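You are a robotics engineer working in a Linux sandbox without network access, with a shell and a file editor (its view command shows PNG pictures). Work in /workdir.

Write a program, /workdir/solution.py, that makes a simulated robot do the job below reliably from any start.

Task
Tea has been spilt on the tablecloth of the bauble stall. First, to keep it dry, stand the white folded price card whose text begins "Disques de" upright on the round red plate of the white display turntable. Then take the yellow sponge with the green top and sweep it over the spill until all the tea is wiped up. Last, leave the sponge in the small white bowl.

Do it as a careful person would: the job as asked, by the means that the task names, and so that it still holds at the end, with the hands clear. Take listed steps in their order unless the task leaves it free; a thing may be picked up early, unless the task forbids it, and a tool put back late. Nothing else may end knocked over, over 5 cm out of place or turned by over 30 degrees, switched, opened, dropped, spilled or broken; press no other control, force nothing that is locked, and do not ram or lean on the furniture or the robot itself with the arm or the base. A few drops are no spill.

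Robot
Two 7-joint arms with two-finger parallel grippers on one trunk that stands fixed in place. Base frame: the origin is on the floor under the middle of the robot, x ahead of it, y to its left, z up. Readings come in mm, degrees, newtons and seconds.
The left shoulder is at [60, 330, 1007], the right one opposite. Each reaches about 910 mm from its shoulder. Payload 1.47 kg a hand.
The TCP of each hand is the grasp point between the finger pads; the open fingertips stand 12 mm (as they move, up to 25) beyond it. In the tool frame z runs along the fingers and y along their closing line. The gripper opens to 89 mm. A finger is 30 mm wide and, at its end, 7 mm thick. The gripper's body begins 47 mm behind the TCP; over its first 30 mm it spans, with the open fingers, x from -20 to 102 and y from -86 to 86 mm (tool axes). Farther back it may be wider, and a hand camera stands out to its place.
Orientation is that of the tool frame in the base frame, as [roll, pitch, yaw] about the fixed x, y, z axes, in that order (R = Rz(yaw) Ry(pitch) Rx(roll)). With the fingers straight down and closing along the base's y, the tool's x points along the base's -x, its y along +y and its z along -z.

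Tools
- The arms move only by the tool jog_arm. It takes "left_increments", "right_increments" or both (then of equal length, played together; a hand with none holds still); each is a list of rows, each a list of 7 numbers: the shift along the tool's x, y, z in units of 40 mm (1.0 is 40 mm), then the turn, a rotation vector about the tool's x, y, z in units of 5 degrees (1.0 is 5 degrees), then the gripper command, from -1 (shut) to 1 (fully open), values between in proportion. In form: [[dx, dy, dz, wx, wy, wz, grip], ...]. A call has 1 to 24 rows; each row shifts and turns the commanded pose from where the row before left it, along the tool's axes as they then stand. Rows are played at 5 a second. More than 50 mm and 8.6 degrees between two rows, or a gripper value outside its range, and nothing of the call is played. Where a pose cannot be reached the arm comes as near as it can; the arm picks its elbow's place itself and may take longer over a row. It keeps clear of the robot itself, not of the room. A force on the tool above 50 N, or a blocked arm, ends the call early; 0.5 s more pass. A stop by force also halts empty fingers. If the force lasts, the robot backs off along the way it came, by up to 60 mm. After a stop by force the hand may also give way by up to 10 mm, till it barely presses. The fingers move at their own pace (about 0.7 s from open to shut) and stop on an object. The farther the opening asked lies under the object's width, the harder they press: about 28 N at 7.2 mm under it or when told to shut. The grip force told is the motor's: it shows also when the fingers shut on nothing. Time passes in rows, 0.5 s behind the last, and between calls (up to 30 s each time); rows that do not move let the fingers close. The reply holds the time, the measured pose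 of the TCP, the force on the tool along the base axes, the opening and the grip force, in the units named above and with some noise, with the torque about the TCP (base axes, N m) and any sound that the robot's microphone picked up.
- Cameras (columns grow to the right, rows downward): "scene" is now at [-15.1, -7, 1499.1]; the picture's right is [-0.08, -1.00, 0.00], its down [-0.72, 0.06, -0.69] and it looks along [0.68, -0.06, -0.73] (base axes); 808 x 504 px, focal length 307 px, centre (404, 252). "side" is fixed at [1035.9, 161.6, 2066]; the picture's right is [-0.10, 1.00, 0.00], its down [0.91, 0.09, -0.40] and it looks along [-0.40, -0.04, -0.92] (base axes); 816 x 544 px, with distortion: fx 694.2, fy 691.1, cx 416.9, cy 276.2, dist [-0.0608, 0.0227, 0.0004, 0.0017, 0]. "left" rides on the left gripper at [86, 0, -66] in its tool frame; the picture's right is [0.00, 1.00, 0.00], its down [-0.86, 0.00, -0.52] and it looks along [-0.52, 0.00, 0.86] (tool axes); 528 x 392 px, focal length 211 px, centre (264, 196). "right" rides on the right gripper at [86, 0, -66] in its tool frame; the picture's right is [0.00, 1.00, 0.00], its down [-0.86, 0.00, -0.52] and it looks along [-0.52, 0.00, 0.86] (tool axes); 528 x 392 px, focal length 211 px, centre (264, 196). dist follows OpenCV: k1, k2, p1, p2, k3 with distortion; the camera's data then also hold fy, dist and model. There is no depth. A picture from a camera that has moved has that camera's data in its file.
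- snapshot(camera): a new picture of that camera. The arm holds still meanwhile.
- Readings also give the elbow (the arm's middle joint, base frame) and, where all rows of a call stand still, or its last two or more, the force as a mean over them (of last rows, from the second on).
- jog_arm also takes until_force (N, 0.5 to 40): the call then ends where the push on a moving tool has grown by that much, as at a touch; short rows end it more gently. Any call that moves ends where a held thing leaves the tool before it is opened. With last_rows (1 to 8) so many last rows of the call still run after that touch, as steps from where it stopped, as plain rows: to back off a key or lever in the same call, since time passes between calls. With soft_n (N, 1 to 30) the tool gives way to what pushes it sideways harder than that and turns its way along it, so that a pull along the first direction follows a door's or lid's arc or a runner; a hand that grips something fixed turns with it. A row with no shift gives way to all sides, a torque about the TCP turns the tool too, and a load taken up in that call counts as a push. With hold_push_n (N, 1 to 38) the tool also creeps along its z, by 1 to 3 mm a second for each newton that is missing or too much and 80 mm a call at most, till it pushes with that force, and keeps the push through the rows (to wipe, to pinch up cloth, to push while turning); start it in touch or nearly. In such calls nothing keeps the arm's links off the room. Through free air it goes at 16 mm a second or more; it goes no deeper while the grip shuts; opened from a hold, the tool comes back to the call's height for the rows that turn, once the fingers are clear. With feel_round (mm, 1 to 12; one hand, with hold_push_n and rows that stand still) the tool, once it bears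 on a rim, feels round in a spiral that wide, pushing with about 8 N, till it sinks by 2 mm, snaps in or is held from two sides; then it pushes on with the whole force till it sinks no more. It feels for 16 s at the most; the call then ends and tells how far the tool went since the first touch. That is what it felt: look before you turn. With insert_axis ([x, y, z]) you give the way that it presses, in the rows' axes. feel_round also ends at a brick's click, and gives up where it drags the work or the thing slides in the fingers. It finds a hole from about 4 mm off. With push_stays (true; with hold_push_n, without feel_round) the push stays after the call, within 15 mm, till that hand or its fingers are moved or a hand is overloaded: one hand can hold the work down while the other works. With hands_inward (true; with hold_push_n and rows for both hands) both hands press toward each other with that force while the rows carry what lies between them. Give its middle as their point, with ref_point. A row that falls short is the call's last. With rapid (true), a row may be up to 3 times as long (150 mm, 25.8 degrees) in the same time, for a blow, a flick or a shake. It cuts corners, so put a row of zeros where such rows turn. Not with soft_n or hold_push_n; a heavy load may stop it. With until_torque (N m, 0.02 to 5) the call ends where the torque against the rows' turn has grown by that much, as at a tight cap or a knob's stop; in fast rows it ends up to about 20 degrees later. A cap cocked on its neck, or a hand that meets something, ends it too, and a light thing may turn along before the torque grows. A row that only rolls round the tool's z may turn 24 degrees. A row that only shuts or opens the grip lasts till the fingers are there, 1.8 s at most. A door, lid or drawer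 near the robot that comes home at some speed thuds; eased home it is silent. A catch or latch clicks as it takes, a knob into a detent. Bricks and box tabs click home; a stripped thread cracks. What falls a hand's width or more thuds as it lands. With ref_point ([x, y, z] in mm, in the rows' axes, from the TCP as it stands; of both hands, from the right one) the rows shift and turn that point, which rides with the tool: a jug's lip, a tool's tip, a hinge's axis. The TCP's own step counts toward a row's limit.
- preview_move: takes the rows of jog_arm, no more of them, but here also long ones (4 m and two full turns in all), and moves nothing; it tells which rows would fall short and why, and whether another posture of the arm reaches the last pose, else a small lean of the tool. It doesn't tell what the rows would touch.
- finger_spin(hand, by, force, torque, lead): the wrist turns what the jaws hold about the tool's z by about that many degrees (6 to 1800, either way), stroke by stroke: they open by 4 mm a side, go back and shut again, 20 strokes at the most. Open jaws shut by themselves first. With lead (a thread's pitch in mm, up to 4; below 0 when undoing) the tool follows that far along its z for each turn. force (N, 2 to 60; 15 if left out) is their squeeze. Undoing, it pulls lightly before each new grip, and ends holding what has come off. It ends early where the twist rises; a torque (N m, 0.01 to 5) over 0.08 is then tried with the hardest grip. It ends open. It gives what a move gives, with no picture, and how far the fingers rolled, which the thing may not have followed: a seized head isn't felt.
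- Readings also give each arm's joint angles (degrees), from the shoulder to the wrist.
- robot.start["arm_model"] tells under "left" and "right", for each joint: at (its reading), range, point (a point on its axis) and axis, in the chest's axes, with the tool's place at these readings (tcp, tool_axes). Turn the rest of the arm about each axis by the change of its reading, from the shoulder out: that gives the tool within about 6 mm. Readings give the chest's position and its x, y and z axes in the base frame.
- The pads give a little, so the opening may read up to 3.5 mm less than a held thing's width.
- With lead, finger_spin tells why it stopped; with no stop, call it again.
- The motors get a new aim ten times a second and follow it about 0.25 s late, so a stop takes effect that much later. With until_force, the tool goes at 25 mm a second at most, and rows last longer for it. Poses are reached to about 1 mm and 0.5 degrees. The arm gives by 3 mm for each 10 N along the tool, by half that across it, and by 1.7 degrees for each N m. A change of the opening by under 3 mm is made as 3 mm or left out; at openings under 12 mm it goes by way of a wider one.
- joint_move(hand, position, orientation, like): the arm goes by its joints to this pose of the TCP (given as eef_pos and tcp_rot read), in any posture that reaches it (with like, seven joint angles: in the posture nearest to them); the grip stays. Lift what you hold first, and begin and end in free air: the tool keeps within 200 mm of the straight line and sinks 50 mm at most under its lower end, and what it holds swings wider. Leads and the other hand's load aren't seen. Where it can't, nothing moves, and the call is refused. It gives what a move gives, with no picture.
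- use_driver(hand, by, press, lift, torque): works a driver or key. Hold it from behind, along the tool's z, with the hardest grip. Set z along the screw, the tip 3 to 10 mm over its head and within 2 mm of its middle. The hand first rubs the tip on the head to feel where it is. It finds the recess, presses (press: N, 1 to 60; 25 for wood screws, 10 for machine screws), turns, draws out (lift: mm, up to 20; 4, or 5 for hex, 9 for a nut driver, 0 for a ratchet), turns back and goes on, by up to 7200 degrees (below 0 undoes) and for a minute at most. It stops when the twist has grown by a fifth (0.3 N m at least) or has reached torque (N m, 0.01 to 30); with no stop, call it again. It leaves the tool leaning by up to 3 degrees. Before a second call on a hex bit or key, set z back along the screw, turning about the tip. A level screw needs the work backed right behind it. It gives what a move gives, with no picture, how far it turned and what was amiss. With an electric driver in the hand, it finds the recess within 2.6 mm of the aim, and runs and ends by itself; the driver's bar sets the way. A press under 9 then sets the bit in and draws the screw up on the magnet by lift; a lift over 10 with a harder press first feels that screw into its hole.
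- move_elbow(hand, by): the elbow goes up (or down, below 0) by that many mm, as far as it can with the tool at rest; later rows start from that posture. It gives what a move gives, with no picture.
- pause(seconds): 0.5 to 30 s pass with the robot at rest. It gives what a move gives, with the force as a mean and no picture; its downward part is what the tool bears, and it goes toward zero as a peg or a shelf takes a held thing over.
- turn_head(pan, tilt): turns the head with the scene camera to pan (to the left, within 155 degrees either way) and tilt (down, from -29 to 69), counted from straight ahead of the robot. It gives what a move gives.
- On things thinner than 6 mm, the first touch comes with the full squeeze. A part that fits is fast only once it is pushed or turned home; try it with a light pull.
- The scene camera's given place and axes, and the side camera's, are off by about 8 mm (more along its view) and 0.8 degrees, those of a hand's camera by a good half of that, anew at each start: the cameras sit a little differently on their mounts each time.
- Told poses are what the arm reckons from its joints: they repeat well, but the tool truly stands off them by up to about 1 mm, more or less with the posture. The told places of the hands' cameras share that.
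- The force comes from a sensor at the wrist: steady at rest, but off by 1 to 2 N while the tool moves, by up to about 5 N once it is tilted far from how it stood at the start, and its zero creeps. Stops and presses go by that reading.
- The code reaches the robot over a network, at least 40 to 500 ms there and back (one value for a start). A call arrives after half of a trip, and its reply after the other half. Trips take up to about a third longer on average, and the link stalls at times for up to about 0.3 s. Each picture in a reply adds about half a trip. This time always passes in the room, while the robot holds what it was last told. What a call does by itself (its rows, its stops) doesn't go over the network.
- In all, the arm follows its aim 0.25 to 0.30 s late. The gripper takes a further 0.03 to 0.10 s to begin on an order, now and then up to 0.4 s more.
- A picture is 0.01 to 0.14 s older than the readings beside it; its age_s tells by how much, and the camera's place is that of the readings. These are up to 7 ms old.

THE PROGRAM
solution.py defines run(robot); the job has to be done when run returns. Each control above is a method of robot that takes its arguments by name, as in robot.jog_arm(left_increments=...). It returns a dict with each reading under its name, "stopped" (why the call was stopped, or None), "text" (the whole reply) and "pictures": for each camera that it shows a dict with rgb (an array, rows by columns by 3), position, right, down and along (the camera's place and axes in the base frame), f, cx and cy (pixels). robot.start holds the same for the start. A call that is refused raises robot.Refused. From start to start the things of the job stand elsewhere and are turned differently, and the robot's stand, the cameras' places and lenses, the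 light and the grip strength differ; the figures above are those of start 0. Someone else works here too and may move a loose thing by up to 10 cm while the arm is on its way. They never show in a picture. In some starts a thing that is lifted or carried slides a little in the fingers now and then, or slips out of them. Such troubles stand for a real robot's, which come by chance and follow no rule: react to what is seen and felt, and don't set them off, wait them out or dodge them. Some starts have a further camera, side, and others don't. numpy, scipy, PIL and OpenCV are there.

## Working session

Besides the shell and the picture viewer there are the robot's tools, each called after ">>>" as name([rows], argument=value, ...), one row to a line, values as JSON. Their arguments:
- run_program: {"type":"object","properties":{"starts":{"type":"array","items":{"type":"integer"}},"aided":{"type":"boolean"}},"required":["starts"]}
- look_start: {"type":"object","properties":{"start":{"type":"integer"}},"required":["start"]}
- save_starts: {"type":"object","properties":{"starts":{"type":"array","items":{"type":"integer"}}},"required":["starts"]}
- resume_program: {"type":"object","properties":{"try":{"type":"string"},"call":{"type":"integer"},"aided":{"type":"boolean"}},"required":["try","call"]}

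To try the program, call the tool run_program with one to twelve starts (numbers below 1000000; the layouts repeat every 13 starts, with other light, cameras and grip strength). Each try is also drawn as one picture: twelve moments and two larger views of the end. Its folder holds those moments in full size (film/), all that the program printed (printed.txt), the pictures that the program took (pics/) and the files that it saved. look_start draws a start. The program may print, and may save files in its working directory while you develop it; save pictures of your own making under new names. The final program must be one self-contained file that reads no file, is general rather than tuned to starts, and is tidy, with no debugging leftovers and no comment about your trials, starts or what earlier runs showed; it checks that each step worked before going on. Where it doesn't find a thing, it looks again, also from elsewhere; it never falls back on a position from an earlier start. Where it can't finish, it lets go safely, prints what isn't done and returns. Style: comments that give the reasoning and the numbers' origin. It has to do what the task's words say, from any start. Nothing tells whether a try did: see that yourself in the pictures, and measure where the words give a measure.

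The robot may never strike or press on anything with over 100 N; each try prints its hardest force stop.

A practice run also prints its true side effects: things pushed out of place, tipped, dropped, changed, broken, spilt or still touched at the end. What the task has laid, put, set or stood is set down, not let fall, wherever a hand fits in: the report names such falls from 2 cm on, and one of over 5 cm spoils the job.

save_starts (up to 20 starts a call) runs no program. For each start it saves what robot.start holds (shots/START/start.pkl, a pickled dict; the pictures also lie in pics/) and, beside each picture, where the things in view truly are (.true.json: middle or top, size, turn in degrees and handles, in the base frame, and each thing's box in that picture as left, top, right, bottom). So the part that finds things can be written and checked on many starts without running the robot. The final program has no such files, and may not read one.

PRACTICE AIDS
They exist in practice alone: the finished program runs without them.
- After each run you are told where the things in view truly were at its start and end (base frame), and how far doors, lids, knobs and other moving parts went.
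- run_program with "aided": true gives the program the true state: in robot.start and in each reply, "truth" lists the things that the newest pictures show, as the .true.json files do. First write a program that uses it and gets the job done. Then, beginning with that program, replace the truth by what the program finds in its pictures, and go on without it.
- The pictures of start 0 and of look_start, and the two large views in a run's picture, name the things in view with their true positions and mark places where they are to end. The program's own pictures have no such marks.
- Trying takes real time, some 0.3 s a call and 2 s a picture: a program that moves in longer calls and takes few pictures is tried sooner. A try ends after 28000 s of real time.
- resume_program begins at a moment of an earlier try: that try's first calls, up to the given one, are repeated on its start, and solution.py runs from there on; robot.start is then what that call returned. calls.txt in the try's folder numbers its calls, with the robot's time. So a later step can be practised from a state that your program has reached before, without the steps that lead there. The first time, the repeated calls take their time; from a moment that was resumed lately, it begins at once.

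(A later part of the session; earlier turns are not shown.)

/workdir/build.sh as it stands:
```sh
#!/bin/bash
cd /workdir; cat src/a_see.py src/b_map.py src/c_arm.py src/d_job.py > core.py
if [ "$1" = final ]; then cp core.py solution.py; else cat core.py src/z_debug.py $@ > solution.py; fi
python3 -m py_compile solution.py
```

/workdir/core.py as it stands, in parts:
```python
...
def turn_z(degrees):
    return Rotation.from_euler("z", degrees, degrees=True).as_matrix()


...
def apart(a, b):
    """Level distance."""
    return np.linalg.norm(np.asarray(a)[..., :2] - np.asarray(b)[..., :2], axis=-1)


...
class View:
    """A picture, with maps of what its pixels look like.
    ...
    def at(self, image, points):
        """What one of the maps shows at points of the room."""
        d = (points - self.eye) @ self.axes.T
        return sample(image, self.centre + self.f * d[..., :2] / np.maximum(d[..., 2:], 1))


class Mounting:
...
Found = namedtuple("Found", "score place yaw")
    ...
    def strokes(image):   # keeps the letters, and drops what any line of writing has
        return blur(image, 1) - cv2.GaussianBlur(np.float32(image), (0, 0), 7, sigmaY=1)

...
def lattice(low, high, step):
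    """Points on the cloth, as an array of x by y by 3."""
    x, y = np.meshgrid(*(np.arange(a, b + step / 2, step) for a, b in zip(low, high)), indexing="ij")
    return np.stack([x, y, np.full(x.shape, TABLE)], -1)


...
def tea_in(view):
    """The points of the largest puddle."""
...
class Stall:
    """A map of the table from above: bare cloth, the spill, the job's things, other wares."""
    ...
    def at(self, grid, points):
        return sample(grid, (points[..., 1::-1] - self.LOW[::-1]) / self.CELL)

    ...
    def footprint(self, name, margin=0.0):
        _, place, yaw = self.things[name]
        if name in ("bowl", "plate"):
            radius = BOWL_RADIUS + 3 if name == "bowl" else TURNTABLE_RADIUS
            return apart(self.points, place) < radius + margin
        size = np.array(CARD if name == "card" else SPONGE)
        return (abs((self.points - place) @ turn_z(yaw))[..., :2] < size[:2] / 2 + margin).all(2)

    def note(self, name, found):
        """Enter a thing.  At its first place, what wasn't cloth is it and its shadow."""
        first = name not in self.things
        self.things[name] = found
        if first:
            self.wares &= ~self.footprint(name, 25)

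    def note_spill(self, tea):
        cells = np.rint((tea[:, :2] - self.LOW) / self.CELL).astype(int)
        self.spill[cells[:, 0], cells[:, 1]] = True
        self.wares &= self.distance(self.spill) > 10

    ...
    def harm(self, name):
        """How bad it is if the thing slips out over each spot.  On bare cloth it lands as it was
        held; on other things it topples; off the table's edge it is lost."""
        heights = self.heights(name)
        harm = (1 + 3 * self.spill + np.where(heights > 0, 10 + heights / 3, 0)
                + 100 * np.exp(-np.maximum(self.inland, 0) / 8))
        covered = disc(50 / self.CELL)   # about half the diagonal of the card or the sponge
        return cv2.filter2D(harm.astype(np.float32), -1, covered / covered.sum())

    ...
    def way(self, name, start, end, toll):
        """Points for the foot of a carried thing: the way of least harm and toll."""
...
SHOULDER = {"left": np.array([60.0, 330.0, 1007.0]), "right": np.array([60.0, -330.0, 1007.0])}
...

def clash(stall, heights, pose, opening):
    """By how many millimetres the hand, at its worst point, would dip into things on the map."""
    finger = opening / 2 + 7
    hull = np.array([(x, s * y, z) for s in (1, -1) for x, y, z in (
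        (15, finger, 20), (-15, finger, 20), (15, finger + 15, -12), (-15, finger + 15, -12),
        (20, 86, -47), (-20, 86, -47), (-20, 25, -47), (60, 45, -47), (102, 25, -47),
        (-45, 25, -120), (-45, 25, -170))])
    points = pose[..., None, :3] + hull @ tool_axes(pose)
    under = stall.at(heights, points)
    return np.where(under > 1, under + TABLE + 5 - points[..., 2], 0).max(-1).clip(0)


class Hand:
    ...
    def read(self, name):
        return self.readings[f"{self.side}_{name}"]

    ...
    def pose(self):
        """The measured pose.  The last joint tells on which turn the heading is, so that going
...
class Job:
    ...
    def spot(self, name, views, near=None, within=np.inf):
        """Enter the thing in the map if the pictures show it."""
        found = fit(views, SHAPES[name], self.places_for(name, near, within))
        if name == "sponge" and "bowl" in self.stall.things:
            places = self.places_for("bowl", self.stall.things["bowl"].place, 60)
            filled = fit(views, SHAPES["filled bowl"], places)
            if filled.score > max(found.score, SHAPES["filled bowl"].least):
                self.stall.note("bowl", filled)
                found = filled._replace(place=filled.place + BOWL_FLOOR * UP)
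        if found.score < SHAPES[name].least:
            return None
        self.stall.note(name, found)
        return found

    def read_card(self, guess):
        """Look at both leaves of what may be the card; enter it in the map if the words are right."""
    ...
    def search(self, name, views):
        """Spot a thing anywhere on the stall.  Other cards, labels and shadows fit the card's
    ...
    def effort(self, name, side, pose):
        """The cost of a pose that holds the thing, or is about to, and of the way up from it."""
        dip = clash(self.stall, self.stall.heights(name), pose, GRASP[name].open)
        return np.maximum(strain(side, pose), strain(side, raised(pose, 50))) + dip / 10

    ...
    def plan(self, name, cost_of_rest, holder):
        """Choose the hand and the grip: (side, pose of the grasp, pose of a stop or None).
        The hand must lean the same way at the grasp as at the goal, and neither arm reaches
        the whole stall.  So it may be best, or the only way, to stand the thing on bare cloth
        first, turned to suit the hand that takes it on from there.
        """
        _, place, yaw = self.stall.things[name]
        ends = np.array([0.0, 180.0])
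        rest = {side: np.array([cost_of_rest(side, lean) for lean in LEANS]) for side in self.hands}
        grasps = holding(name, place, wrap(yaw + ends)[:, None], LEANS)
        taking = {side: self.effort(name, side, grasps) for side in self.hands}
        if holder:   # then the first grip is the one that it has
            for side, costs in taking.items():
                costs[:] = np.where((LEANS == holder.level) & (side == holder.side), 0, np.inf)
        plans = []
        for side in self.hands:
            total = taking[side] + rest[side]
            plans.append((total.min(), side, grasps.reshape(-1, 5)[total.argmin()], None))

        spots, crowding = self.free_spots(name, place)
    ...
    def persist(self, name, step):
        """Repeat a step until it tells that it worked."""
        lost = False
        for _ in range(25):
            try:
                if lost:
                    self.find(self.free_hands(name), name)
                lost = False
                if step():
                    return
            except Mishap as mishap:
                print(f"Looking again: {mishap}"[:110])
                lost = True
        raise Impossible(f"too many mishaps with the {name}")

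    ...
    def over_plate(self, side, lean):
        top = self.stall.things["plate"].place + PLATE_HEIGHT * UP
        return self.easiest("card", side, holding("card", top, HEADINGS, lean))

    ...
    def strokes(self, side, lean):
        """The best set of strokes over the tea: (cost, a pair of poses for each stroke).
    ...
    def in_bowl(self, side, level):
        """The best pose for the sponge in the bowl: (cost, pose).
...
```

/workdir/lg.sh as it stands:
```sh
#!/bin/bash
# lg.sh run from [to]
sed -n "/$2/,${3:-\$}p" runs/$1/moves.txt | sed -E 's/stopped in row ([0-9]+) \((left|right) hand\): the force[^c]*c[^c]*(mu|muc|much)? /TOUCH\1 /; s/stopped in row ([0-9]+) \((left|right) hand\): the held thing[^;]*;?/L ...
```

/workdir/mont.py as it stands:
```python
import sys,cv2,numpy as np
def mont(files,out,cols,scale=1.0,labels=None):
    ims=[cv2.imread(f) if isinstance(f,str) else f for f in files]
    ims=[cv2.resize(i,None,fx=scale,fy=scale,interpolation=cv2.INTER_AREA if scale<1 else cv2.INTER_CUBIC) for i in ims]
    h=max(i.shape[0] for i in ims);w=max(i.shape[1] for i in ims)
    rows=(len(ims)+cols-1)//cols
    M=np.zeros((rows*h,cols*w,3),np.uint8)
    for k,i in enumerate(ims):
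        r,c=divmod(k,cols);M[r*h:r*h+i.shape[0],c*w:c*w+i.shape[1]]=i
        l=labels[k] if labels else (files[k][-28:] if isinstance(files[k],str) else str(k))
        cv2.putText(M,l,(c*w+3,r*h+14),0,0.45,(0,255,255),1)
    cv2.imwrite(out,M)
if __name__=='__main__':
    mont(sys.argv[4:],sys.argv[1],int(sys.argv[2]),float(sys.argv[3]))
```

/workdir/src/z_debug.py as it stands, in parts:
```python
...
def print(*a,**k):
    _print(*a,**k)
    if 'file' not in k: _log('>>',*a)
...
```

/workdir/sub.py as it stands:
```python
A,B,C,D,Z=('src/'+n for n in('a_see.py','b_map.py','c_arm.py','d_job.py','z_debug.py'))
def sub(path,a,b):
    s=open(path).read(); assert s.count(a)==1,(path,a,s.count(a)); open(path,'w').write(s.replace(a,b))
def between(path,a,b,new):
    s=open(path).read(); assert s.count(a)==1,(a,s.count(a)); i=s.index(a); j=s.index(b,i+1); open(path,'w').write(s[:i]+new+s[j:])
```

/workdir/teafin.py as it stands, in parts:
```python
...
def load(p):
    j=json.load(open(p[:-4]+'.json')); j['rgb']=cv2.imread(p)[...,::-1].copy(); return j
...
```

```bash
cd /workdir && export OMP_NUM_THREADS=1 OPENBLAS_NUM_THREADS=1 && cp core.py core_old.py && python3 - <<'E'
from sub import *
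sub(D,'''        taking = {side: self.effort(name, side, grasps) for side in self.hands}
''','''        taking = {side: self.effort(name, side, grasps) + flipping(side, grasps) for side in self.hands}
''')
sub(C,'''def clash(stall''','''def flipping(side, pose):
    """The cost of a grip in which turning the hand may bend the wrist through to its other side,
    where the arm reaches less far.  By the arm model the wrist is straight at a lean of a degree
    for each 8 mm that the hand is more than 280 mm out; the cost begins 9 degrees before that."""
    return np.maximum(pose[..., 4] + 9 - (apart(pose, SHOULDER[side]) - 280) / 8, 0) / 5


def clash(stall''')
E
./build.sh && awk 'length>104' core.py; cat > plans.py <<'E'
import sys,pickle,numpy as np,core,core_old
from itertools import product
runs=['035_start52','035_start53','035_start54','041_start107','035_start56','041_start109','036_start58','038_start59','036_start60','038_start61','038_start62','038_start63','038_start64']
class R: start={}
for r in runs:
    L=pickle.load(open(f'runs/{r}/log.pkl','rb'))[:16]
    out=[]
    for S in (core_old,core):
        job=S.Job(R); V=[S.View(e['pic'],e['mount'],89,False) for e in L[10:14]]
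        job.stall=S.Stall(V)
        for n in('plate','sponge','bowl'): job.spot(n,V)
        t=L[13]['truth']['christmas disc price card']; job.stall.note('card',S.Found(1,np.array([*t['centre'][:2],750.]),t['yaw']))
        job.tea=max((S.tea_in(v) for v in V),key=len); job.stall.note_spill(job.tea)
        f=lambda p:f"{p[0][0]} h{p[1][3]:.0f} l{p[1][4]:.0f} "+('direct' if p[2] is None else str(p[2][[0,1,3]].round()))
        a=f(job.plan('card',lambda s,l:job.over_plate(s,l)[0],None))
        job.stall.note('card',S.Found(1,job.stall.things['plate'].place+46*S.UP,0))
        plans={k:job.strokes(*k) for k in product(job.hands,S.LEANS)}
        b=f(job.plan('sponge',lambda *k:plans[k][0]+min(job.in_bowl(*k)[0],4),None))
        out.append(a+' | '+b)
    print(int(r.split('start')[1])%13,out[0],'   ==>  ',out[1] if out[0]!=out[1] else 'same',flush=True)
E
python3 plans.py
```

```text
0 r h21 l0 [ 550. -230.  -30.] | l h31 l20 direct    ==>   same
1 l h-59 l20 direct | l h-98 l10 direct    ==>   same
2 l h-93 l15 direct | r h7 l0 direct    ==>   same
3 r h-47 l35 direct | r h-28 l5 direct    ==>   l h-47 l40 direct | r h-28 l5 direct
4 l h3 l25 direct | r h52 l5 direct    ==>   same
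5 r h-56 l40 direct | r h-2 l0 direct    ==>   l h-56 l40 direct | r h-2 l0 direct
6 l h-110 l15 direct | r h30 l10 direct    ==>   same
7 r h74 l0 [ 540. -280.  -40.] | r h-17 l5 direct    ==>   same
8 l h-83 l35 direct | r h88 l20 direct    ==>   same
9 l h-81 l25 direct | l h28 l20 direct    ==>   same
10 l h-56 l35 direct | r h-16 l0 direct    ==>   same
11 l h-19 l30 direct | r h89 l10 direct    ==>   same
12 l h-88 l35 direct | r h15 l10 direct    ==>   same
```

>>> run_program(starts=[68,81,94,70,83,96], aided=true)

```text
start 68: the program ran to its end; ended at 336 s after 160 calls; force stops 0; side effects: none; picture: runs/042_start68/film.png
truly, at the start (base frame, mm): christmas disc price card middle [524.0, -343.0, 787.0], turned -47.0 degrees; turntable top [588.0, 273.0, 796.0], turned 117.0 degrees; sponge middle [615.0, -33.0, 766.0]; weighing bowl middle [655.0, 100.0, 774.0], turned -96.0 degrees; turntable plate middle [588.0, 273.0, 792.0], turned to 0.0 degrees (shut 0.0, open 360.0); display turntable middle [588.0, 273.0, 768.0], turned 117.0 degrees; bauble middle [741.0, -147.0, 814.0], turned -27.0 degrees; bauble cap middle [757.0, -115.0, 823.0], turned -27.0 degrees; acrylic disc middle [567.0, -453.0, 751.0], turned -60.0 degrees; acrylic disc middle [644.0, -387.0, 751.0], turned -52.0 degrees
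truly, at the end (base frame, mm): christmas disc price card middle [590.0, 272.0, 833.0], turned -89.0 degrees; turntable top [588.0, 273.0, 796.0], turned 118.0 degrees; sponge middle [664.0, 108.0, 799.0]; weighing bowl middle [655.0, 100.0, 774.0], turned -96.0 degrees; wooden peg middle [463.0, -513.0, 746.0], turned -90.0 degrees; eighteen euro price card middle [535.0, -648.0, 753.0], turned -86.0 degrees; acrylic disc middle [567.0, -453.0, 751.0], turned -60.0 degrees; acrylic disc middle [600.0, -556.0, 751.0], turned -70.0 degrees; bauble cap middle [643.0, -680.0, 830.0], turned -56.0 degrees; bauble middle [629.0, -672.0, 797.0], turned -56.0 degrees; speckled card stand middle [639.0, -660.0, 761.0], turned -89.0 degrees; acrylic disc middle [669.0, -491.0, 751.0], turned -62.0 degrees; acrylic disc middle [644.0, -387.0, 751.0], turned -52.0 degrees; turntable plate middle [588.0, 273.0, 792.0], turned to 0.5 degrees (shut 0.0, open 360.0); bauble cap middle [642.0, -795.0, 831.0], turned -64.0 degrees; display turntable middle [588.0, 273.0, 768.0], turned 117.0 degrees
truly, parts that move: turntable plate turns from 0 (shut) to 360 (open) degrees: 0 at the start, 0 to 0.5 on the way, 0.5 at the end; turntable switch slides from 0 (shut) to 14 (open) mm: 0 at the start, 0 to 0 on the way, 0 at the end
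Done.

start 81: the program ran to its end; ended at 367 s after 165 calls; force stops 0; side effects: none; picture: runs/042_start81/film.png
truly, at the start (base frame, mm): christmas disc price card middle [524.0, -343.0, 787.0], turned -47.0 degrees; turntable top [588.0, 273.0, 796.0], turned 117.0 degrees; sponge middle [615.0, -33.0, 766.0]; weighing bowl middle [655.0, 100.0, 774.0], turned -96.0 degrees; bauble middle [741.0, -147.0, 814.0], turned -27.0 degrees; bauble cap middle [757.0, -115.0, 823.0], turned -27.0 degrees; turntable plate middle [588.0, 273.0, 792.0], turned to 0.0 degrees (shut 0.0, open 360.0); acrylic disc middle [644.0, -387.0, 751.0], turned -52.0 degrees; acrylic disc middle [567.0, -453.0, 751.0], turned -60.0 degrees; display turntable middle [588.0, 273.0, 768.0], turned 117.0 degrees; bauble middle [770.0, -253.0, 787.0], turned -32.0 degrees; bauble middle [749.0, -30.0, 786.0], turned -25.0 degrees; bauble middle [753.0, -323.0, 790.0], turned -33.0 degrees; bauble cap middle [773.0, -293.0, 797.0], turned -33.0 degrees; bauble cap middle [788.0, -223.0, 794.0], turned -32.0 degrees; wooden peg middle [463.0, -513.0, 746.0], turned -90.0 degrees
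truly, at the end (base frame, mm): christmas disc price card middle [586.0, 269.0, 833.0], turned -89.0 degrees; turntable top [588.0, 273.0, 796.0], turned 117.0 degrees; sponge middle [665.0, 109.0, 799.0]; weighing bowl middle [655.0, 100.0, 774.0], turned -96.0 degrees; wooden peg middle [463.0, -513.0, 746.0], turned -90.0 degrees; eighteen euro price card middle [535.0, -648.0, 753.0], turned -86.0 degrees; acrylic disc middle [567.0, -453.0, 751.0], turned -60.0 degrees; acrylic disc middle [600.0, -556.0, 751.0], turned -70.0 degrees; bauble cap middle [643.0, -680.0, 830.0], turned -56.0 degrees; bauble middle [629.0, -672.0, 797.0], turned -56.0 degrees; speckled card stand middle [639.0, -660.0, 761.0], turned -89.0 degrees; acrylic disc middle [669.0, -491.0, 751.0], turned -62.0 degrees; acrylic disc middle [644.0, -387.0, 751.0], turned -52.0 degrees; turntable plate middle [588.0, 273.0, 792.0], turned to -0.2 degrees (shut 0.0, open 360.0); bauble cap middle [642.0, -795.0, 831.0], turned -64.0 degrees; bauble cap middle [749.0, -631.0, 831.0], turned -60.0 degrees
truly, parts that move: turntable plate turns from 0 (shut) to 360 (open) degrees: 0 at the start, -0.2 to 0 on the way, -0.2 at the end; turntable switch slides from 0 (shut) to 14 (open) mm: 0 at the start, 0 to 0 on the way, 0 at the end
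Looking again: stopped in row 13 (left hand): the held thing left the tool; the commanded pose is now the meas
Done.

start 94: the program ran to its end; ended at 316 s after 160 calls; force stops 0; side effects: none; picture: runs/042_start94/film.png
truly, at the start (base frame, mm): christmas disc price card middle [524.0, -343.0, 787.0], turned -47.0 degrees; turntable top [588.0, 273.0, 796.0], turned 117.0 degrees; sponge middle [615.0, -33.0, 766.0]; weighing bowl middle [655.0, 100.0, 774.0], turned -96.0 degrees; turntable plate middle [588.0, 273.0, 792.0], turned to 0.0 degrees (shut 0.0, open 360.0); display turntable middle [588.0, 273.0, 768.0], turned 117.0 degrees; bauble middle [741.0, -147.0, 814.0], turned -27.0 degrees; turntable switch middle [664.0, 304.0, 767.0], slid to 0.0 (shut 0.0, open 14.0); bauble cap middle [757.0, -115.0, 823.0], turned -27.0 degrees; bauble cap middle [764.0, 1.0, 795.0], turned -25.0 degrees; acrylic disc middle [644.0, -387.0, 751.0], turned -52.0 degrees; bauble middle [749.0, -30.0, 786.0], turned -25.0 degrees; acrylic disc middle [567.0, -453.0, 751.0], turned -60.0 degrees; bauble middle [770.0, -253.0, 787.0], turned -32.0 degrees; bauble cap middle [788.0, -223.0, 794.0], turned -32.0 degrees; bauble middle [753.0, -323.0, 790.0], turned -33.0 degrees
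truly, at the end (base frame, mm): christmas disc price card middle [588.0, 272.0, 833.0], turned -80.0 degrees; turntable top [588.0, 273.0, 796.0], turned 117.0 degrees; sponge middle [665.0, 108.0, 799.0]; weighing bowl middle [655.0, 100.0, 774.0], turned -96.0 degrees; wooden peg middle [463.0, -513.0, 746.0], turned -90.0 degrees; eighteen euro price card middle [535.0, -648.0, 753.0], turned -86.0 degrees; acrylic disc middle [567.0, -453.0, 751.0], turned -60.0 degrees; acrylic disc middle [600.0, -556.0, 751.0], turned -70.0 degrees; bauble cap middle [643.0, -680.0, 830.0], turned -56.0 degrees; bauble middle [629.0, -672.0, 797.0], turned -56.0 degrees; speckled card stand middle [639.0, -660.0, 761.0], turned -89.0 degrees; acrylic disc middle [669.0, -491.0, 751.0], turned -62.0 degrees; acrylic disc middle [644.0, -387.0, 751.0], turned -52.0 degrees; turntable plate middle [588.0, 273.0, 792.0], turned to 0.2 degrees (shut 0.0, open 360.0); bauble cap middle [642.0, -795.0, 831.0], turned -64.0 degrees; display turntable middle [588.0, 273.0, 768.0], turned 117.0 degrees
truly, parts that move: turntable plate turns from 0 (shut) to 360 (open) degrees: 0 at the start, 0 to 0.2 on the way, 0.2 at the end; turntable switch slides from 0 (shut) to 14 (open) mm: 0 at the start, 0 to 0 on the way, 0 at the end
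Done.

start 70: the program ran to its end; ended at 287 s after 159 calls; force stops 0; side effects: none; picture: runs/042_start70/film.png
truly, at the start (base frame, mm): christmas disc price card middle [617.0, -298.0, 787.0], turned -56.0 degrees; turntable top [561.0, 309.0, 796.0], turned 44.0 degrees; sponge middle [594.0, -43.0, 766.0]; weighing bowl middle [580.0, 106.0, 774.0], turned -8.0 degrees; wooden peg middle [463.0, -513.0, 746.0], turned -90.0 degrees; eighteen euro price card middle [535.0, -648.0, 753.0], turned -86.0 degrees; turntable plate middle [561.0, 309.0, 792.0], turned to 0.0 degrees (shut 0.0, open 360.0); display turntable middle [561.0, 309.0, 768.0], turned 44.0 degrees; bauble cap middle [643.0, -680.0, 830.0], turned -56.0 degrees; turntable switch middle [613.0, 245.0, 767.0], slid to 0.0 (shut 0.0, open 14.0); bauble middle [629.0, -672.0, 797.0], turned -56.0 degrees; acrylic disc middle [600.0, -556.0, 751.0], turned -70.0 degrees; acrylic disc middle [567.0, -453.0, 751.0], turned -60.0 degrees; speckled card stand middle [639.0, -660.0, 761.0], turned -89.0 degrees; bauble cap middle [642.0, -795.0, 831.0], turned -64.0 degrees; bauble middle [630.0, -789.0, 797.0], turned -64.0 degrees
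truly, at the end (base frame, mm): christmas disc price card middle [564.0, 308.0, 833.0], turned -50.0 degrees; turntable top [561.0, 309.0, 796.0], turned 44.0 degrees; sponge middle [590.0, 115.0, 800.0]; weighing bowl middle [580.0, 106.0, 774.0], turned -8.0 degrees; wooden peg middle [463.0, -513.0, 746.0], turned -90.0 degrees; eighteen euro price card middle [535.0, -648.0, 753.0], turned -86.0 degrees; acrylic disc middle [567.0, -453.0, 751.0], turned -60.0 degrees; acrylic disc middle [600.0, -556.0, 751.0], turned -70.0 degrees; bauble middle [629.0, -672.0, 797.0], turned -56.0 degrees; turntable plate middle [561.0, 309.0, 792.0], turned to 0.2 degrees (shut 0.0, open 360.0); display turntable middle [561.0, 309.0, 768.0], turned 44.0 degrees; speckled card stand middle [639.0, -660.0, 761.0], turned -89.0 degrees; acrylic disc middle [669.0, -491.0, 751.0], turned -62.0 degrees; acrylic disc middle [644.0, -387.0, 751.0], turned -52.0 degrees; bauble cap middle [642.0, -795.0, 831.0], turned -64.0 degrees; bauble middle [630.0, -789.0, 797.0], turned -64.0 degrees
truly, parts that move: turntable plate turns from 0 (shut) to 360 (open) degrees: 0 at the start, 0 to 0.2 on the way, 0.2 at the end; turntable switch slides from 0 (shut) to 14 (open) mm: 0 at the start, 0 to 0 on the way, 0 at the end
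Looking again: stopped in row 24 (left hand): the held thing left the tool; the commanded pose is now the meas
Done.

start 83: the program ran to its end; ended at 313 s after 155 calls; force stops 0; side effects: none; picture: runs/042_start83/film.png
truly, at the start (base frame, mm): christmas disc price card middle [617.0, -298.0, 787.0], turned -56.0 degrees; turntable top [561.0, 309.0, 796.0], turned 44.0 degrees; sponge middle [594.0, -43.0, 766.0]; weighing bowl middle [580.0, 106.0, 774.0], turned -8.0 degrees; turntable plate middle [561.0, 309.0, 792.0], turned to 0.0 degrees (shut 0.0, open 360.0); display turntable middle [561.0, 309.0, 768.0], turned 44.0 degrees; turntable switch middle [613.0, 245.0, 767.0], slid to 0.0 (shut 0.0, open 14.0); wooden peg middle [463.0, -513.0, 746.0], turned -90.0 degrees; eighteen euro price card middle [535.0, -648.0, 753.0], turned -86.0 degrees; bauble cap middle [643.0, -680.0, 830.0], turned -56.0 degrees; bauble middle [629.0, -672.0, 797.0], turned -56.0 degrees; acrylic disc middle [600.0, -556.0, 751.0], turned -70.0 degrees; acrylic disc middle [567.0, -453.0, 751.0], turned -60.0 degrees; speckled card stand middle [639.0, -660.0, 761.0], turned -89.0 degrees; bauble cap middle [642.0, -795.0, 831.0], turned -64.0 degrees; bauble middle [630.0, -789.0, 797.0], turned -64.0 degrees
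truly, at the end (base frame, mm): christmas disc price card middle [561.0, 308.0, 833.0], turned -40.0 degrees; turntable top [561.0, 309.0, 796.0], turned 44.0 degrees; sponge middle [590.0, 114.0, 800.0]; weighing bowl middle [580.0, 106.0, 774.0], turned -8.0 degrees; wooden peg middle [463.0, -513.0, 746.0], turned -90.0 degrees; eighteen euro price card middle [535.0, -648.0, 753.0], turned -86.0 degrees; acrylic disc middle [567.0, -453.0, 751.0], turned -60.0 degrees; acrylic disc middle [600.0, -556.0, 751.0], turned -70.0 degrees; bauble cap middle [643.0, -680.0, 830.0], turned -56.0 degrees; bauble middle [629.0, -672.0, 797.0], turned -56.0 degrees; turntable plate middle [561.0, 309.0, 792.0], turned to -0.1 degrees (shut 0.0, open 360.0); display turntable middle [561.0, 309.0, 768.0], turned 44.0 degrees; speckled card stand middle [639.0, -660.0, 761.0], turned -89.0 degrees; acrylic disc middle [669.0, -491.0, 751.0], turned -62.0 degrees; acrylic disc middle [644.0, -387.0, 751.0], turned -52.0 degrees; bauble cap middle [642.0, -795.0, 831.0], turned -64.0 degrees
truly, parts that move: turntable plate turns from 0 (shut) to 360 (open) degrees: 0 at the start, -0.1 to 0 on the way, -0.1 at the end; turntable switch slides from 0 (shut) to 14 (open) mm: 0 at the start, 0 to 0 on the way, 0 at the end
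Done.

start 96: the program ran to its end; ended at 484 s after 259 calls; force stops 0; side effects: none; picture: runs/042_start96/film.png
truly, at the start (base frame, mm): christmas disc price card middle [617.0, -298.0, 787.0], turned -56.0 degrees; turntable top [561.0, 309.0, 796.0], turned 44.0 degrees; sponge middle [594.0, -43.0, 766.0]; weighing bowl middle [580.0, 106.0, 774.0], turned -8.0 degrees; turntable plate middle [561.0, 309.0, 792.0], turned to 0.0 degrees (shut 0.0, open 360.0); turntable switch middle [613.0, 245.0, 767.0], slid to 0.0 (shut 0.0, open 14.0); display turntable middle [561.0, 309.0, 768.0], turned 44.0 degrees; bauble cap middle [764.0, 1.0, 795.0], turned -25.0 degrees; bauble middle [749.0, -30.0, 786.0], turned -25.0 degrees; bauble middle [741.0, -147.0, 814.0], turned -27.0 degrees; acrylic disc middle [567.0, -453.0, 751.0], turned -60.0 degrees; acrylic disc middle [644.0, -387.0, 751.0], turned -52.0 degrees; bauble cap middle [757.0, -115.0, 823.0], turned -27.0 degrees; wooden peg middle [463.0, -513.0, 746.0], turned -90.0 degrees; bauble middle [753.0, -323.0, 790.0], turned -33.0 degrees; bauble middle [770.0, -253.0, 787.0], turned -32.0 degrees
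truly, at the end (base frame, mm): christmas disc price card middle [562.0, 307.0, 833.0], turned -40.0 degrees; turntable top [561.0, 309.0, 796.0], turned 45.0 degrees; sponge middle [590.0, 115.0, 800.0]; weighing bowl middle [580.0, 106.0, 774.0], turned -8.0 degrees; wooden peg middle [463.0, -513.0, 746.0], turned -90.0 degrees; eighteen euro price card middle [535.0, -648.0, 753.0], turned -86.0 degrees; acrylic disc middle [567.0, -453.0, 751.0], turned -60.0 degrees; acrylic disc middle [600.0, -556.0, 751.0], turned -70.0 degrees; bauble cap middle [643.0, -680.0, 830.0], turned -56.0 degrees; bauble middle [629.0, -672.0, 797.0], turned -56.0 degrees; turntable plate middle [561.0, 309.0, 792.0], turned to 0.7 degrees (shut 0.0, open 360.0); display turntable middle [561.0, 309.0, 768.0], turned 44.0 degrees; speckled card stand middle [639.0, -660.0, 761.0], turned -89.0 degrees; acrylic disc middle [669.0, -491.0, 751.0], turned -62.0 degrees; acrylic disc middle [644.0, -387.0, 751.0], turned -52.0 degrees; bauble cap middle [642.0, -795.0, 831.0], turned -64.0 degrees
truly, parts that move: turntable plate turns from 0 (shut) to 360 (open) degrees: 0 at the start, 0 to 0.7 on the way, 0.7 at the end; turntable switch slides from 0 (shut) to 14 (open) mm: 0 at the start, 0 to 0 on the way, 0 at the end
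Looking again: stopped in row 8 (left hand): the held thing left the tool; the commanded pose is now the measu
Looking again: stopped in row 10 (left hand): the held thing left the tool; the commanded pose is now the meas
Looking again: stopped in row 7 (left hand): the held thing left the tool; the commanded pose is now the measu
Looking again: stopped in row 6 (left hand): the held thing left the tool; the commanded pose is now the measu
Looking again: stopped in row 24 (left hand): the held thing left the tool; the commanded pose is now the meas
Done.
```

```bash
cd /workdir && export OMP_NUM_THREADS=1; grep -B1 -E "LEFT|plan " <(./lg.sh 042_start96 'plan card') | grep -v "^--" | grep -v "fit card" | cut -c1-175; cat slips.py | head -30; python3 slips.py 042 041
```

```text
   plan card left [ 618. -298.  817.  -56.   45.] None
53 t96.0 l 3  [616,-297,856] [180,-44,-56] [0,-1,0] 18.2 5.3 q [35,63,20,60,-20,13,0]  c[617,-298,828]y-56.0t0 s[594,-43,766] b[580,106,774]
54 t98.1 l 24  [590,-145,857] [-179,-45,-98] [0,-0,1] 15.6 0.0 q [-9,67,64,83,-21,36,-61] LEFT8 the comman c[592,-188,787]y-85.0t0 s[594,-43,766] b[580,106,774]
>> Looking again: LEFT8 the commanded pose is now the measu
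   plan card left [ 593. -188.  817.  -84.   30.] None
   plan card left [ 617. -276.  817.  -80.   45.] None
90 t172.0 l 3  [616,-275,856] [-179,-44,-81] [0,-1,0] 18.2 6.5 q [30,64,25,56,16,28,-57]  c[617,-276,829]y-81.0t0 s[594,-43,766] b[580,106,774]
91 t174.7 l 24  [593,-141,856] [-179,-44,-99] [0,-0,1] 15.2 0.1 q [3,53,42,82,16,38,-84] LEFT10 the comma c[592,-181,787]y-88.0t0 s[594,-43,766] b[580,106,774]
>> Looking again: LEFT10 the commanded pose is now the meas
   plan card left [ 594. -182.  817.  -88.   30.] None
111 t215.7 l 3  [592,-182,857] [179,-30,-87] [0,-0,1] 17.9 5.8 q [28,48,15,74,18,40,-62]  c[593,-181,828]y-88.0t0 s[594,-43,766] b[580,106,774]
112 t217.5 l 24  [602,-116,863] [-179,-30,-108] [-0,-0,0] 15.2 0.0 q [17,49,21,69,16,56,-85] LEFT7 the comman c[593,-148,787]y-84.0t0 s[594,-43,766] b[580,106,774]
>> Looking again: LEFT7 the commanded pose is now the measu
   plan card left [ 594. -148.  817.  -84.   20.] None
132 t256.7 l 3  [593,-148,856] [-179,-19,-84] [-0,-0,0] 19.8 8.5 q [29,46,12,74,7,46,-50]  c[594,-148,827]y-84.0t0 s[594,-43,766] b[580,106,774]
133 t258.3 l 24  [628,-86,871] [180,-20,-110] [-0,0,1] 15.6 0.2 q [20,53,19,58,5,66,-81] LEFT6 the comman c[596,-134,787]y-95.0t0 s[594,-43,766] b[580,106,774]
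>> Looking again: LEFT6 the commanded pose is now the measu
   plan card left [ 596. -133.  817.  -95.   20.] None
153 t296.6 l 3  [596,-133,855] [179,-20,-95] [0,-0,0] 17.5 5.0 q [28,47,12,70,10,52,-65]  c[597,-134,826]y-95.0t1 s[594,-43,766] b[580,106,774]
154 t302.0 l 24  [559,307,879] [-179,-20,-40] [0,-1,0] 15.2 0.1 q [1,4,-1,132,26,30,-61] LEFT24 the comma c[594,278,833]y-41.0t0 s[594,-43,766] b[580,106,774]
>> Looking again: LEFT24 the commanded pose is now the meas
   plan card left [594. 278. 859. -42.   0.] None
   plan sponge right [617. -44. 786.  -3.  10.] None
>> tea left 424
   plan sponge right [619. -43. 786.  -4.  10.] None
>> tea left 0
   plan sponge right [619. -43. 786.  -4.  10.] None
import re,glob,sys,numpy as np
for d in sorted(glob.glob('runs/*')):
    if d[5:8]<sys.argv[1]: continue
    try: L=open(d+'/moves.txt').read().split('\n')
    except: continue
    prev=None
    for l in L:
        m=re.match(r'(\d+) t([\d.]+) (.) (\d+) (\{.*\})? ?(\[\S+\]) (\[\S+\]) (\[\S+\]) (\S+) (\S+) q (\S+) (.*)',l)
        if not m: continue
        c=re.search(r'c\[(\d+),(-?\d+),(\d+)\]y(\S+?)t(\d+)',l)
        if ('left the' in l or 'passed its limit' in l) and prev and c:
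            p=np.array(eval(m[6])); r=eval(m[7]); row=re.search(r'row (\d+)',l)[1]
            print(d[5:8],d[14:],'#'+m[1],'row',row+'/'+m[4],'tcp z',int(p[2]),'lean',int(-r[1]),'hand yaw',int(r[2]),'card z',c[3],'yaw',c[4],'tilt',c[5],'off',int(np.hypot(int(c[1])-p[0],int(c[2])-p[1])),'F',int(np.linalg.norm(eval(m[8]))),'o',m[9])
        prev=m
042 70 #54 row 24/24 tcp z 856 lean 40 hand yaw -60 card z 787 yaw -60.0 tilt 0 off 3 F 1 o 14.8
042 81 #54 row 13/24 tcp z 857 lean 40 hand yaw -80 card z 787 yaw -84.0 tilt 0 off 102 F 0 o 15.4
042 96 #54 row 8/24 tcp z 857 lean 45 hand yaw -98 card z 787 yaw -85.0 tilt 0 off 42 F 1 o 15.6
042 96 #91 row 10/24 tcp z 856 lean 44 hand yaw -99 card z 787 yaw -88.0 tilt 0 off 39 F 1 o 15.2
042 96 #112 row 7/24 tcp z 863 lean 30 hand yaw -108 card z 787 yaw -84.0 tilt 0 off 33 F 0 o 15.2
042 96 #133 row 6/24 tcp z 871 lean 20 hand yaw -110 card z 787 yaw -95.0 tilt 0 off 57 F 1 o 15.6
042 96 #154 row 24/24 tcp z 879 lean 20 hand yaw -40 card z 833 yaw -41.0 tilt 0 off 45 F 1 o 15.2
```

```bash
cd /workdir && export OMP_NUM_THREADS=1; grep -E "snap" runs/042_start96/moves.txt | sed -n 17,40p | cut -c1-60 | tr '\n' ';'; cat show.py | head -20; python3 show.py 3 0.9 042_start96:12,17,24,27,30,33
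```

```text
49 snap left pic 16 c[617,-298,787]y-56.0t0 s[594,-43,766] b;63 snap right pic 17 c[592,-188,787]y-85.0t0 s[594,-43,766] ;65 snap right pic 18 c[592,-188,787]y-85.0t0 s[594,-43,766] ;70 snap left pic 19 c[616,-276,787]y-81.0t0 s[594,-43,766] b;75 snap right pic 20 c[616,-276,787]y-81.0t0 s[594,-43,766] ;77 snap right pic 21 c[616,-276,787]y-81.0t0 s[594,-43,766] ;79 snap right pic 22 c[616,-276,787]y-81.0t0 s[594,-43,766] ;81 snap right pic 23 c[616,-276,787]y-81.0t0 s[594,-43,766] ;86 snap left pic 24 c[616,-276,787]y-81.0t0 s[594,-43,766] b;100 snap right pic 25 c[592,-181,787]y-88.0t0 s[594,-43,766];102 snap right pic 26 c[592,-181,787]y-88.0t0 s[594,-43,766];107 snap left pic 27 c[592,-181,787]y-88.0t0 s[594,-43,766] ;121 snap right pic 28 c[593,-148,787]y-84.0t0 s[594,-43,766];123 snap right pic 29 c[593,-148,787]y-84.0t0 s[594,-43,766];128 snap left pic 30 c[593,-148,787]y-84.0t0 s[594,-43,766] ;142 snap right pic 31 c[596,-134,787]y-95.0t0 s[594,-43,766];144 snap right pic 32 c[596,-134,787]y-95.0t0 s[594,-43,766];149 snap left pic 33 c[596,-134,787]y-95.0t0 s[594,-43,766] ;160 snap left pic 34 c[594,278,833]y-41.0t0 s[594,-43,766] b;162 snap left pic 35 c[594,278,833]y-41.0t0 s[594,-43,766] b;164 snap left pic 36 c[594,278,833]y-41.0t0 s[594,-43,766] b;170 snap left pic 37 c[562,307,848]y-40.0t1 s[594,-43,766] b;175 snap left pic 38 c[562,307,833]y-40.0t0 s[594,-43,766] b;177 snap left pic 39 c[562,307,833]y-40.0t0 s[594,-43,766] b;"""show.py cols scale run:idx,idx ... -> view/m1.png with fits drawn"""
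import sys,pickle,cv2,numpy as np,core as S
from mont import mont
ims=[];lab=[]
for a in sys.argv[3:]:
    r,idx=a.split(':');L=pickle.load(open(f'runs/{r}/log.pkl','rb'))
    for i in (range(len(L)) if idx=='all' else map(int,idx.split(','))):
        e=L[i];p=e['pic'];im=p['rgb'][...,::-1].copy();eye,ax=S.remounted(np.array(p['position']),np.array([p['right'],p['down'],p['along']]),e.get('mount',np.zeros(6)))
        for k,n,f in e['fits']:
            if f[1] is None or k not in S.SHAPES: continue
            P=S.SHAPES[k].edges[:,0]@S.turn_z(f[2]).T+f[1];d=(P-eye)@ax.T
            for u in (np.array([p['cx'],p['cy']])+p['f']*d[:,:2]/d[:,2:]):
                x,y=np.rint(u).astype(int)
                if 0<=x<528 and 0<=y<392: im[y,x]=(255,0,255)
        ims.append(im);lab.append(f"{r} {i} "+' '.join(f"{k}{f[0]:.2f}" for k,n,f in e['fits']))
mont(ims,'view/m1.png',int(sys.argv[1]),float(sys.argv[2]),lab)
```

View /workdir/view/m1.png

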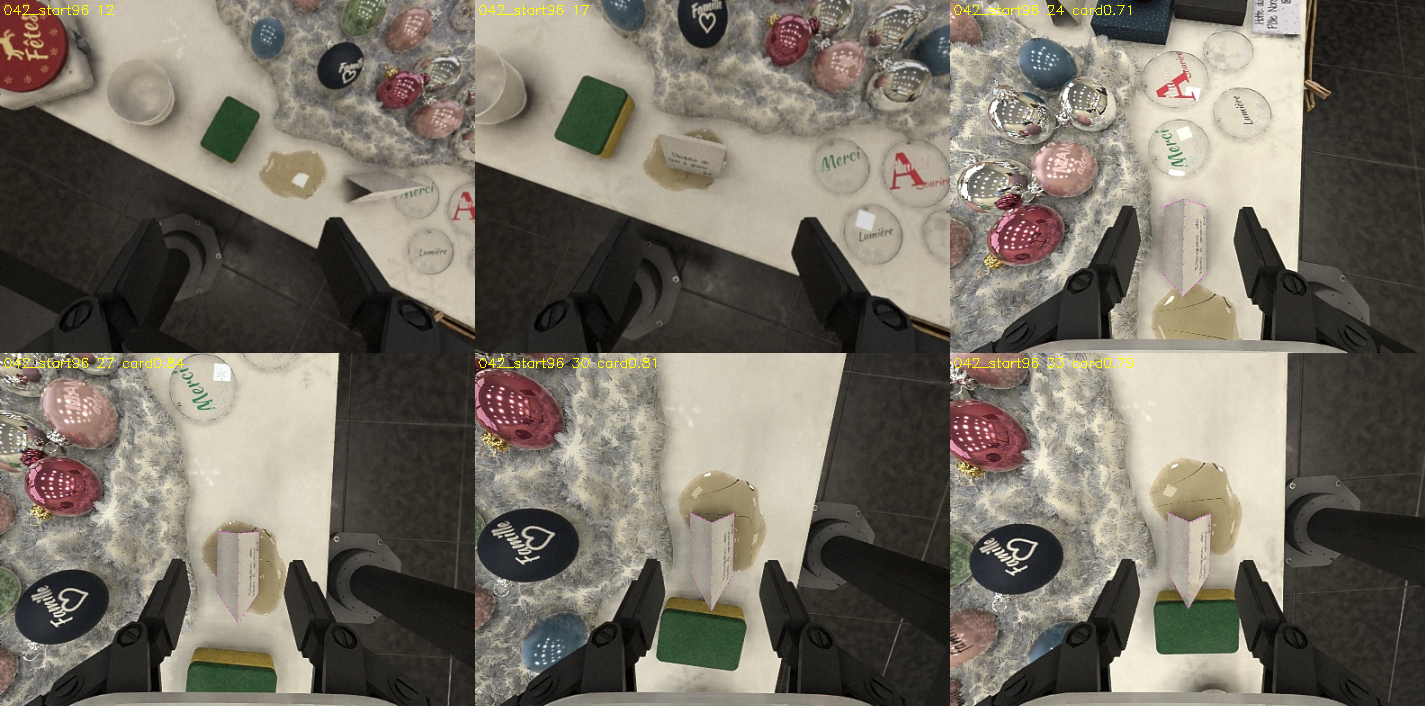

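```bash
cd /workdir && export OMP_NUM_THREADS=1 OPENBLAS_NUM_THREADS=1; cat > wet.py <<'E'
import sys,re,glob,pickle,numpy as np,cv2,core as S
from mont import mont
n=w=runs=wruns=0; ims=[];lab=[]; seen=set()
for d in sorted(glob.glob('runs/*')):
    if not(sys.argv[1]<=d[5:8]<=sys.argv[2]) or d[5:8]=='039': continue
    try: T=open(d+'/moves.txt').read(); L=pickle.load(open(d+'/log.pkl','rb'))[:16]
    except Exception: continue
    if 'plan sponge' not in T: continue
    V=[S.View(e['pic'],e['mount'],89,False) for e in L[10:14]]
    tea=max((S.tea_in(v) for v in V),key=len); runs+=1; hit=0
    for l in T.split('\n'):
        c=re.search(r'c\[(\d+),(-?\d+),(\d+)\]y(\S+?)t(\d+)',l)
        if 'left the' in l and c:
            n+=1; p=np.array([int(c[1]),int(c[2]),750.]); loc=abs((tea-p)@S.turn_z(float(c[4])))
            if ((loc[:,0]<37)&(loc[:,1]<26)).sum()>5 and int(c[3])<795: w+=1; hit+=1
    wruns+=hit>0
    if hit: print(d,hit)
    s=int(d.split('start')[1])%13
    if len(sys.argv)>3 and s not in seen:
        seen.add(s)
        class R: start={}
        job=S.Job(R); job.stall=st=S.Stall(V)
        for k in('plate','sponge','bowl'): job.spot(k,V)
        t=L[13]['truth']['christmas disc price card']; st.note('card',S.Found(1,np.array([*t['centre'][:2],750.]),t['yaw'])); st.note_spill(tea)
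        P=S.lattice((400,-450),(850,150),1.5)[::-1,::-1]
        im=np.uint8(V[2].at(L[12]['pic']['rgb'].astype(np.float32),P))[...,::-1].copy()
        for q in st.way('card',st.things['card'].place,st.things['plate'].place,np.zeros(st.spill.shape)): cv2.circle(im,(int((150-q[1])/1.5),int((850-q[0])/1.5)),1,(0,0,255),-1)
        ims.append(im); lab.append(f'layout {s}')
print('slips',n,'in tea',w,'runs',runs,'runs with wet card',wruns)
if ims: mont(ims[:12],'view/m1.png',4,0.9,lab[:12])
E
python3 wet.py 033 042 pics
```

```text
runs/035_start53 1
runs/035_start57 1
runs/036_start58 2
runs/038_start61 1
runs/041_start111 1
runs/042_start96 4
slips 27 in tea 10 runs 32 runs with wet card 6
```

View /workdir/view/m1.png

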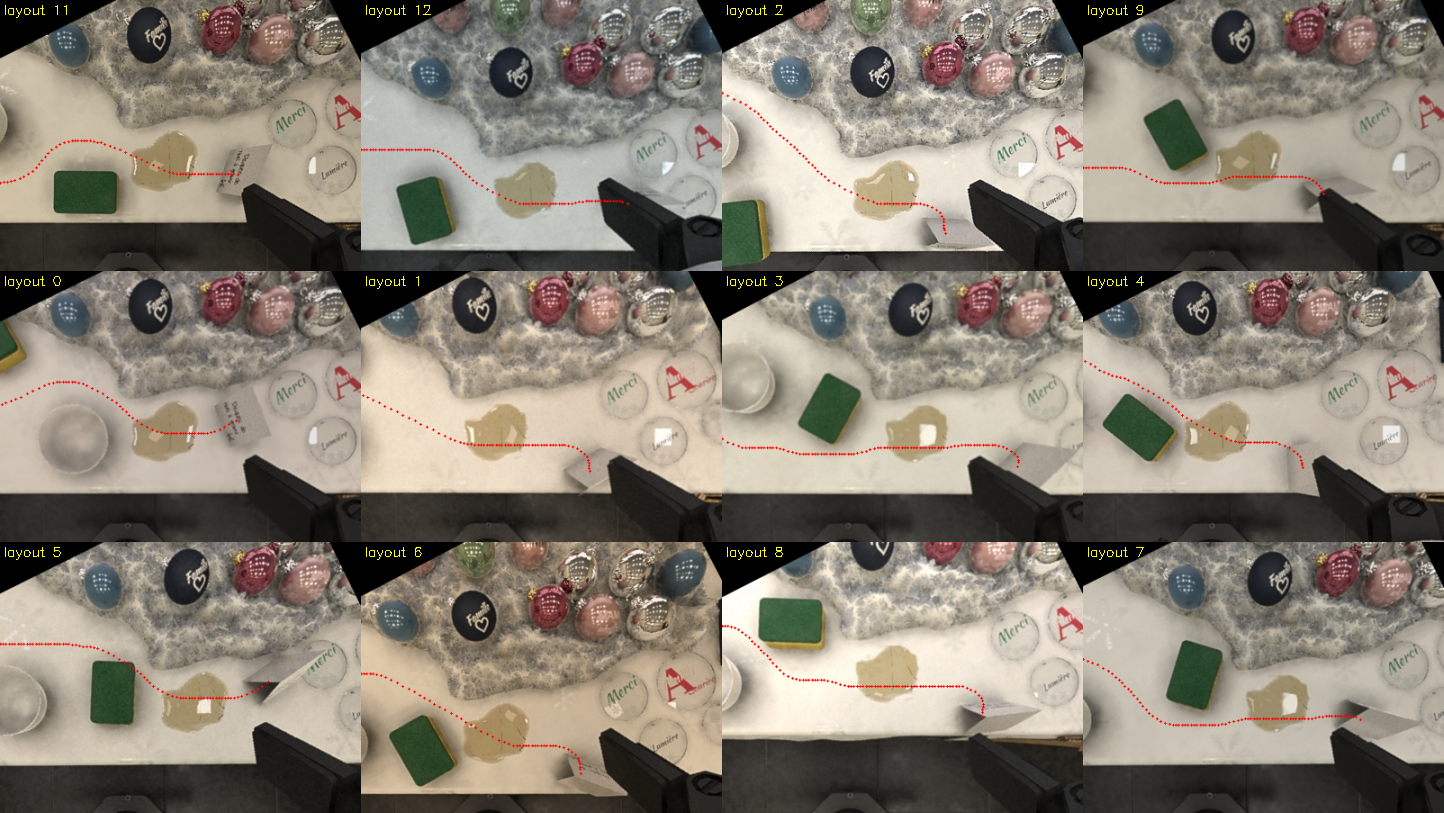

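```bash
cd /workdir && python3 - <<'E'
from sub import *
sub(D,'''        self.stall.note(name, found)
        hand.level, heading =''','''        self.stall.note(name, found)
        if name == "card" and self.stall.spill[self.stall.footprint(name)].any():
            print("The card has come to stand in the tea, so its foot is wet.")
        hand.level, heading =''')
sub(D,'''print(f"Looking again: {mishap}"[:110])''','''print("Looking again:", str(mishap).split(";")[0])''')
sub(B,'''        held; on other things it topples; off the table's edge it is lost."""''','''        held; in the tea it gets wet; on other things it topples; off the table's edge it is lost."""''')
E
./build.sh final && awk 'length>104' core.py; grep -n -i -E "trial|debug|truth|earlier run|start [0-9]|pickle|open\(" solution.py; cp solution.py final_v2.py
```

```text
(no output)
```

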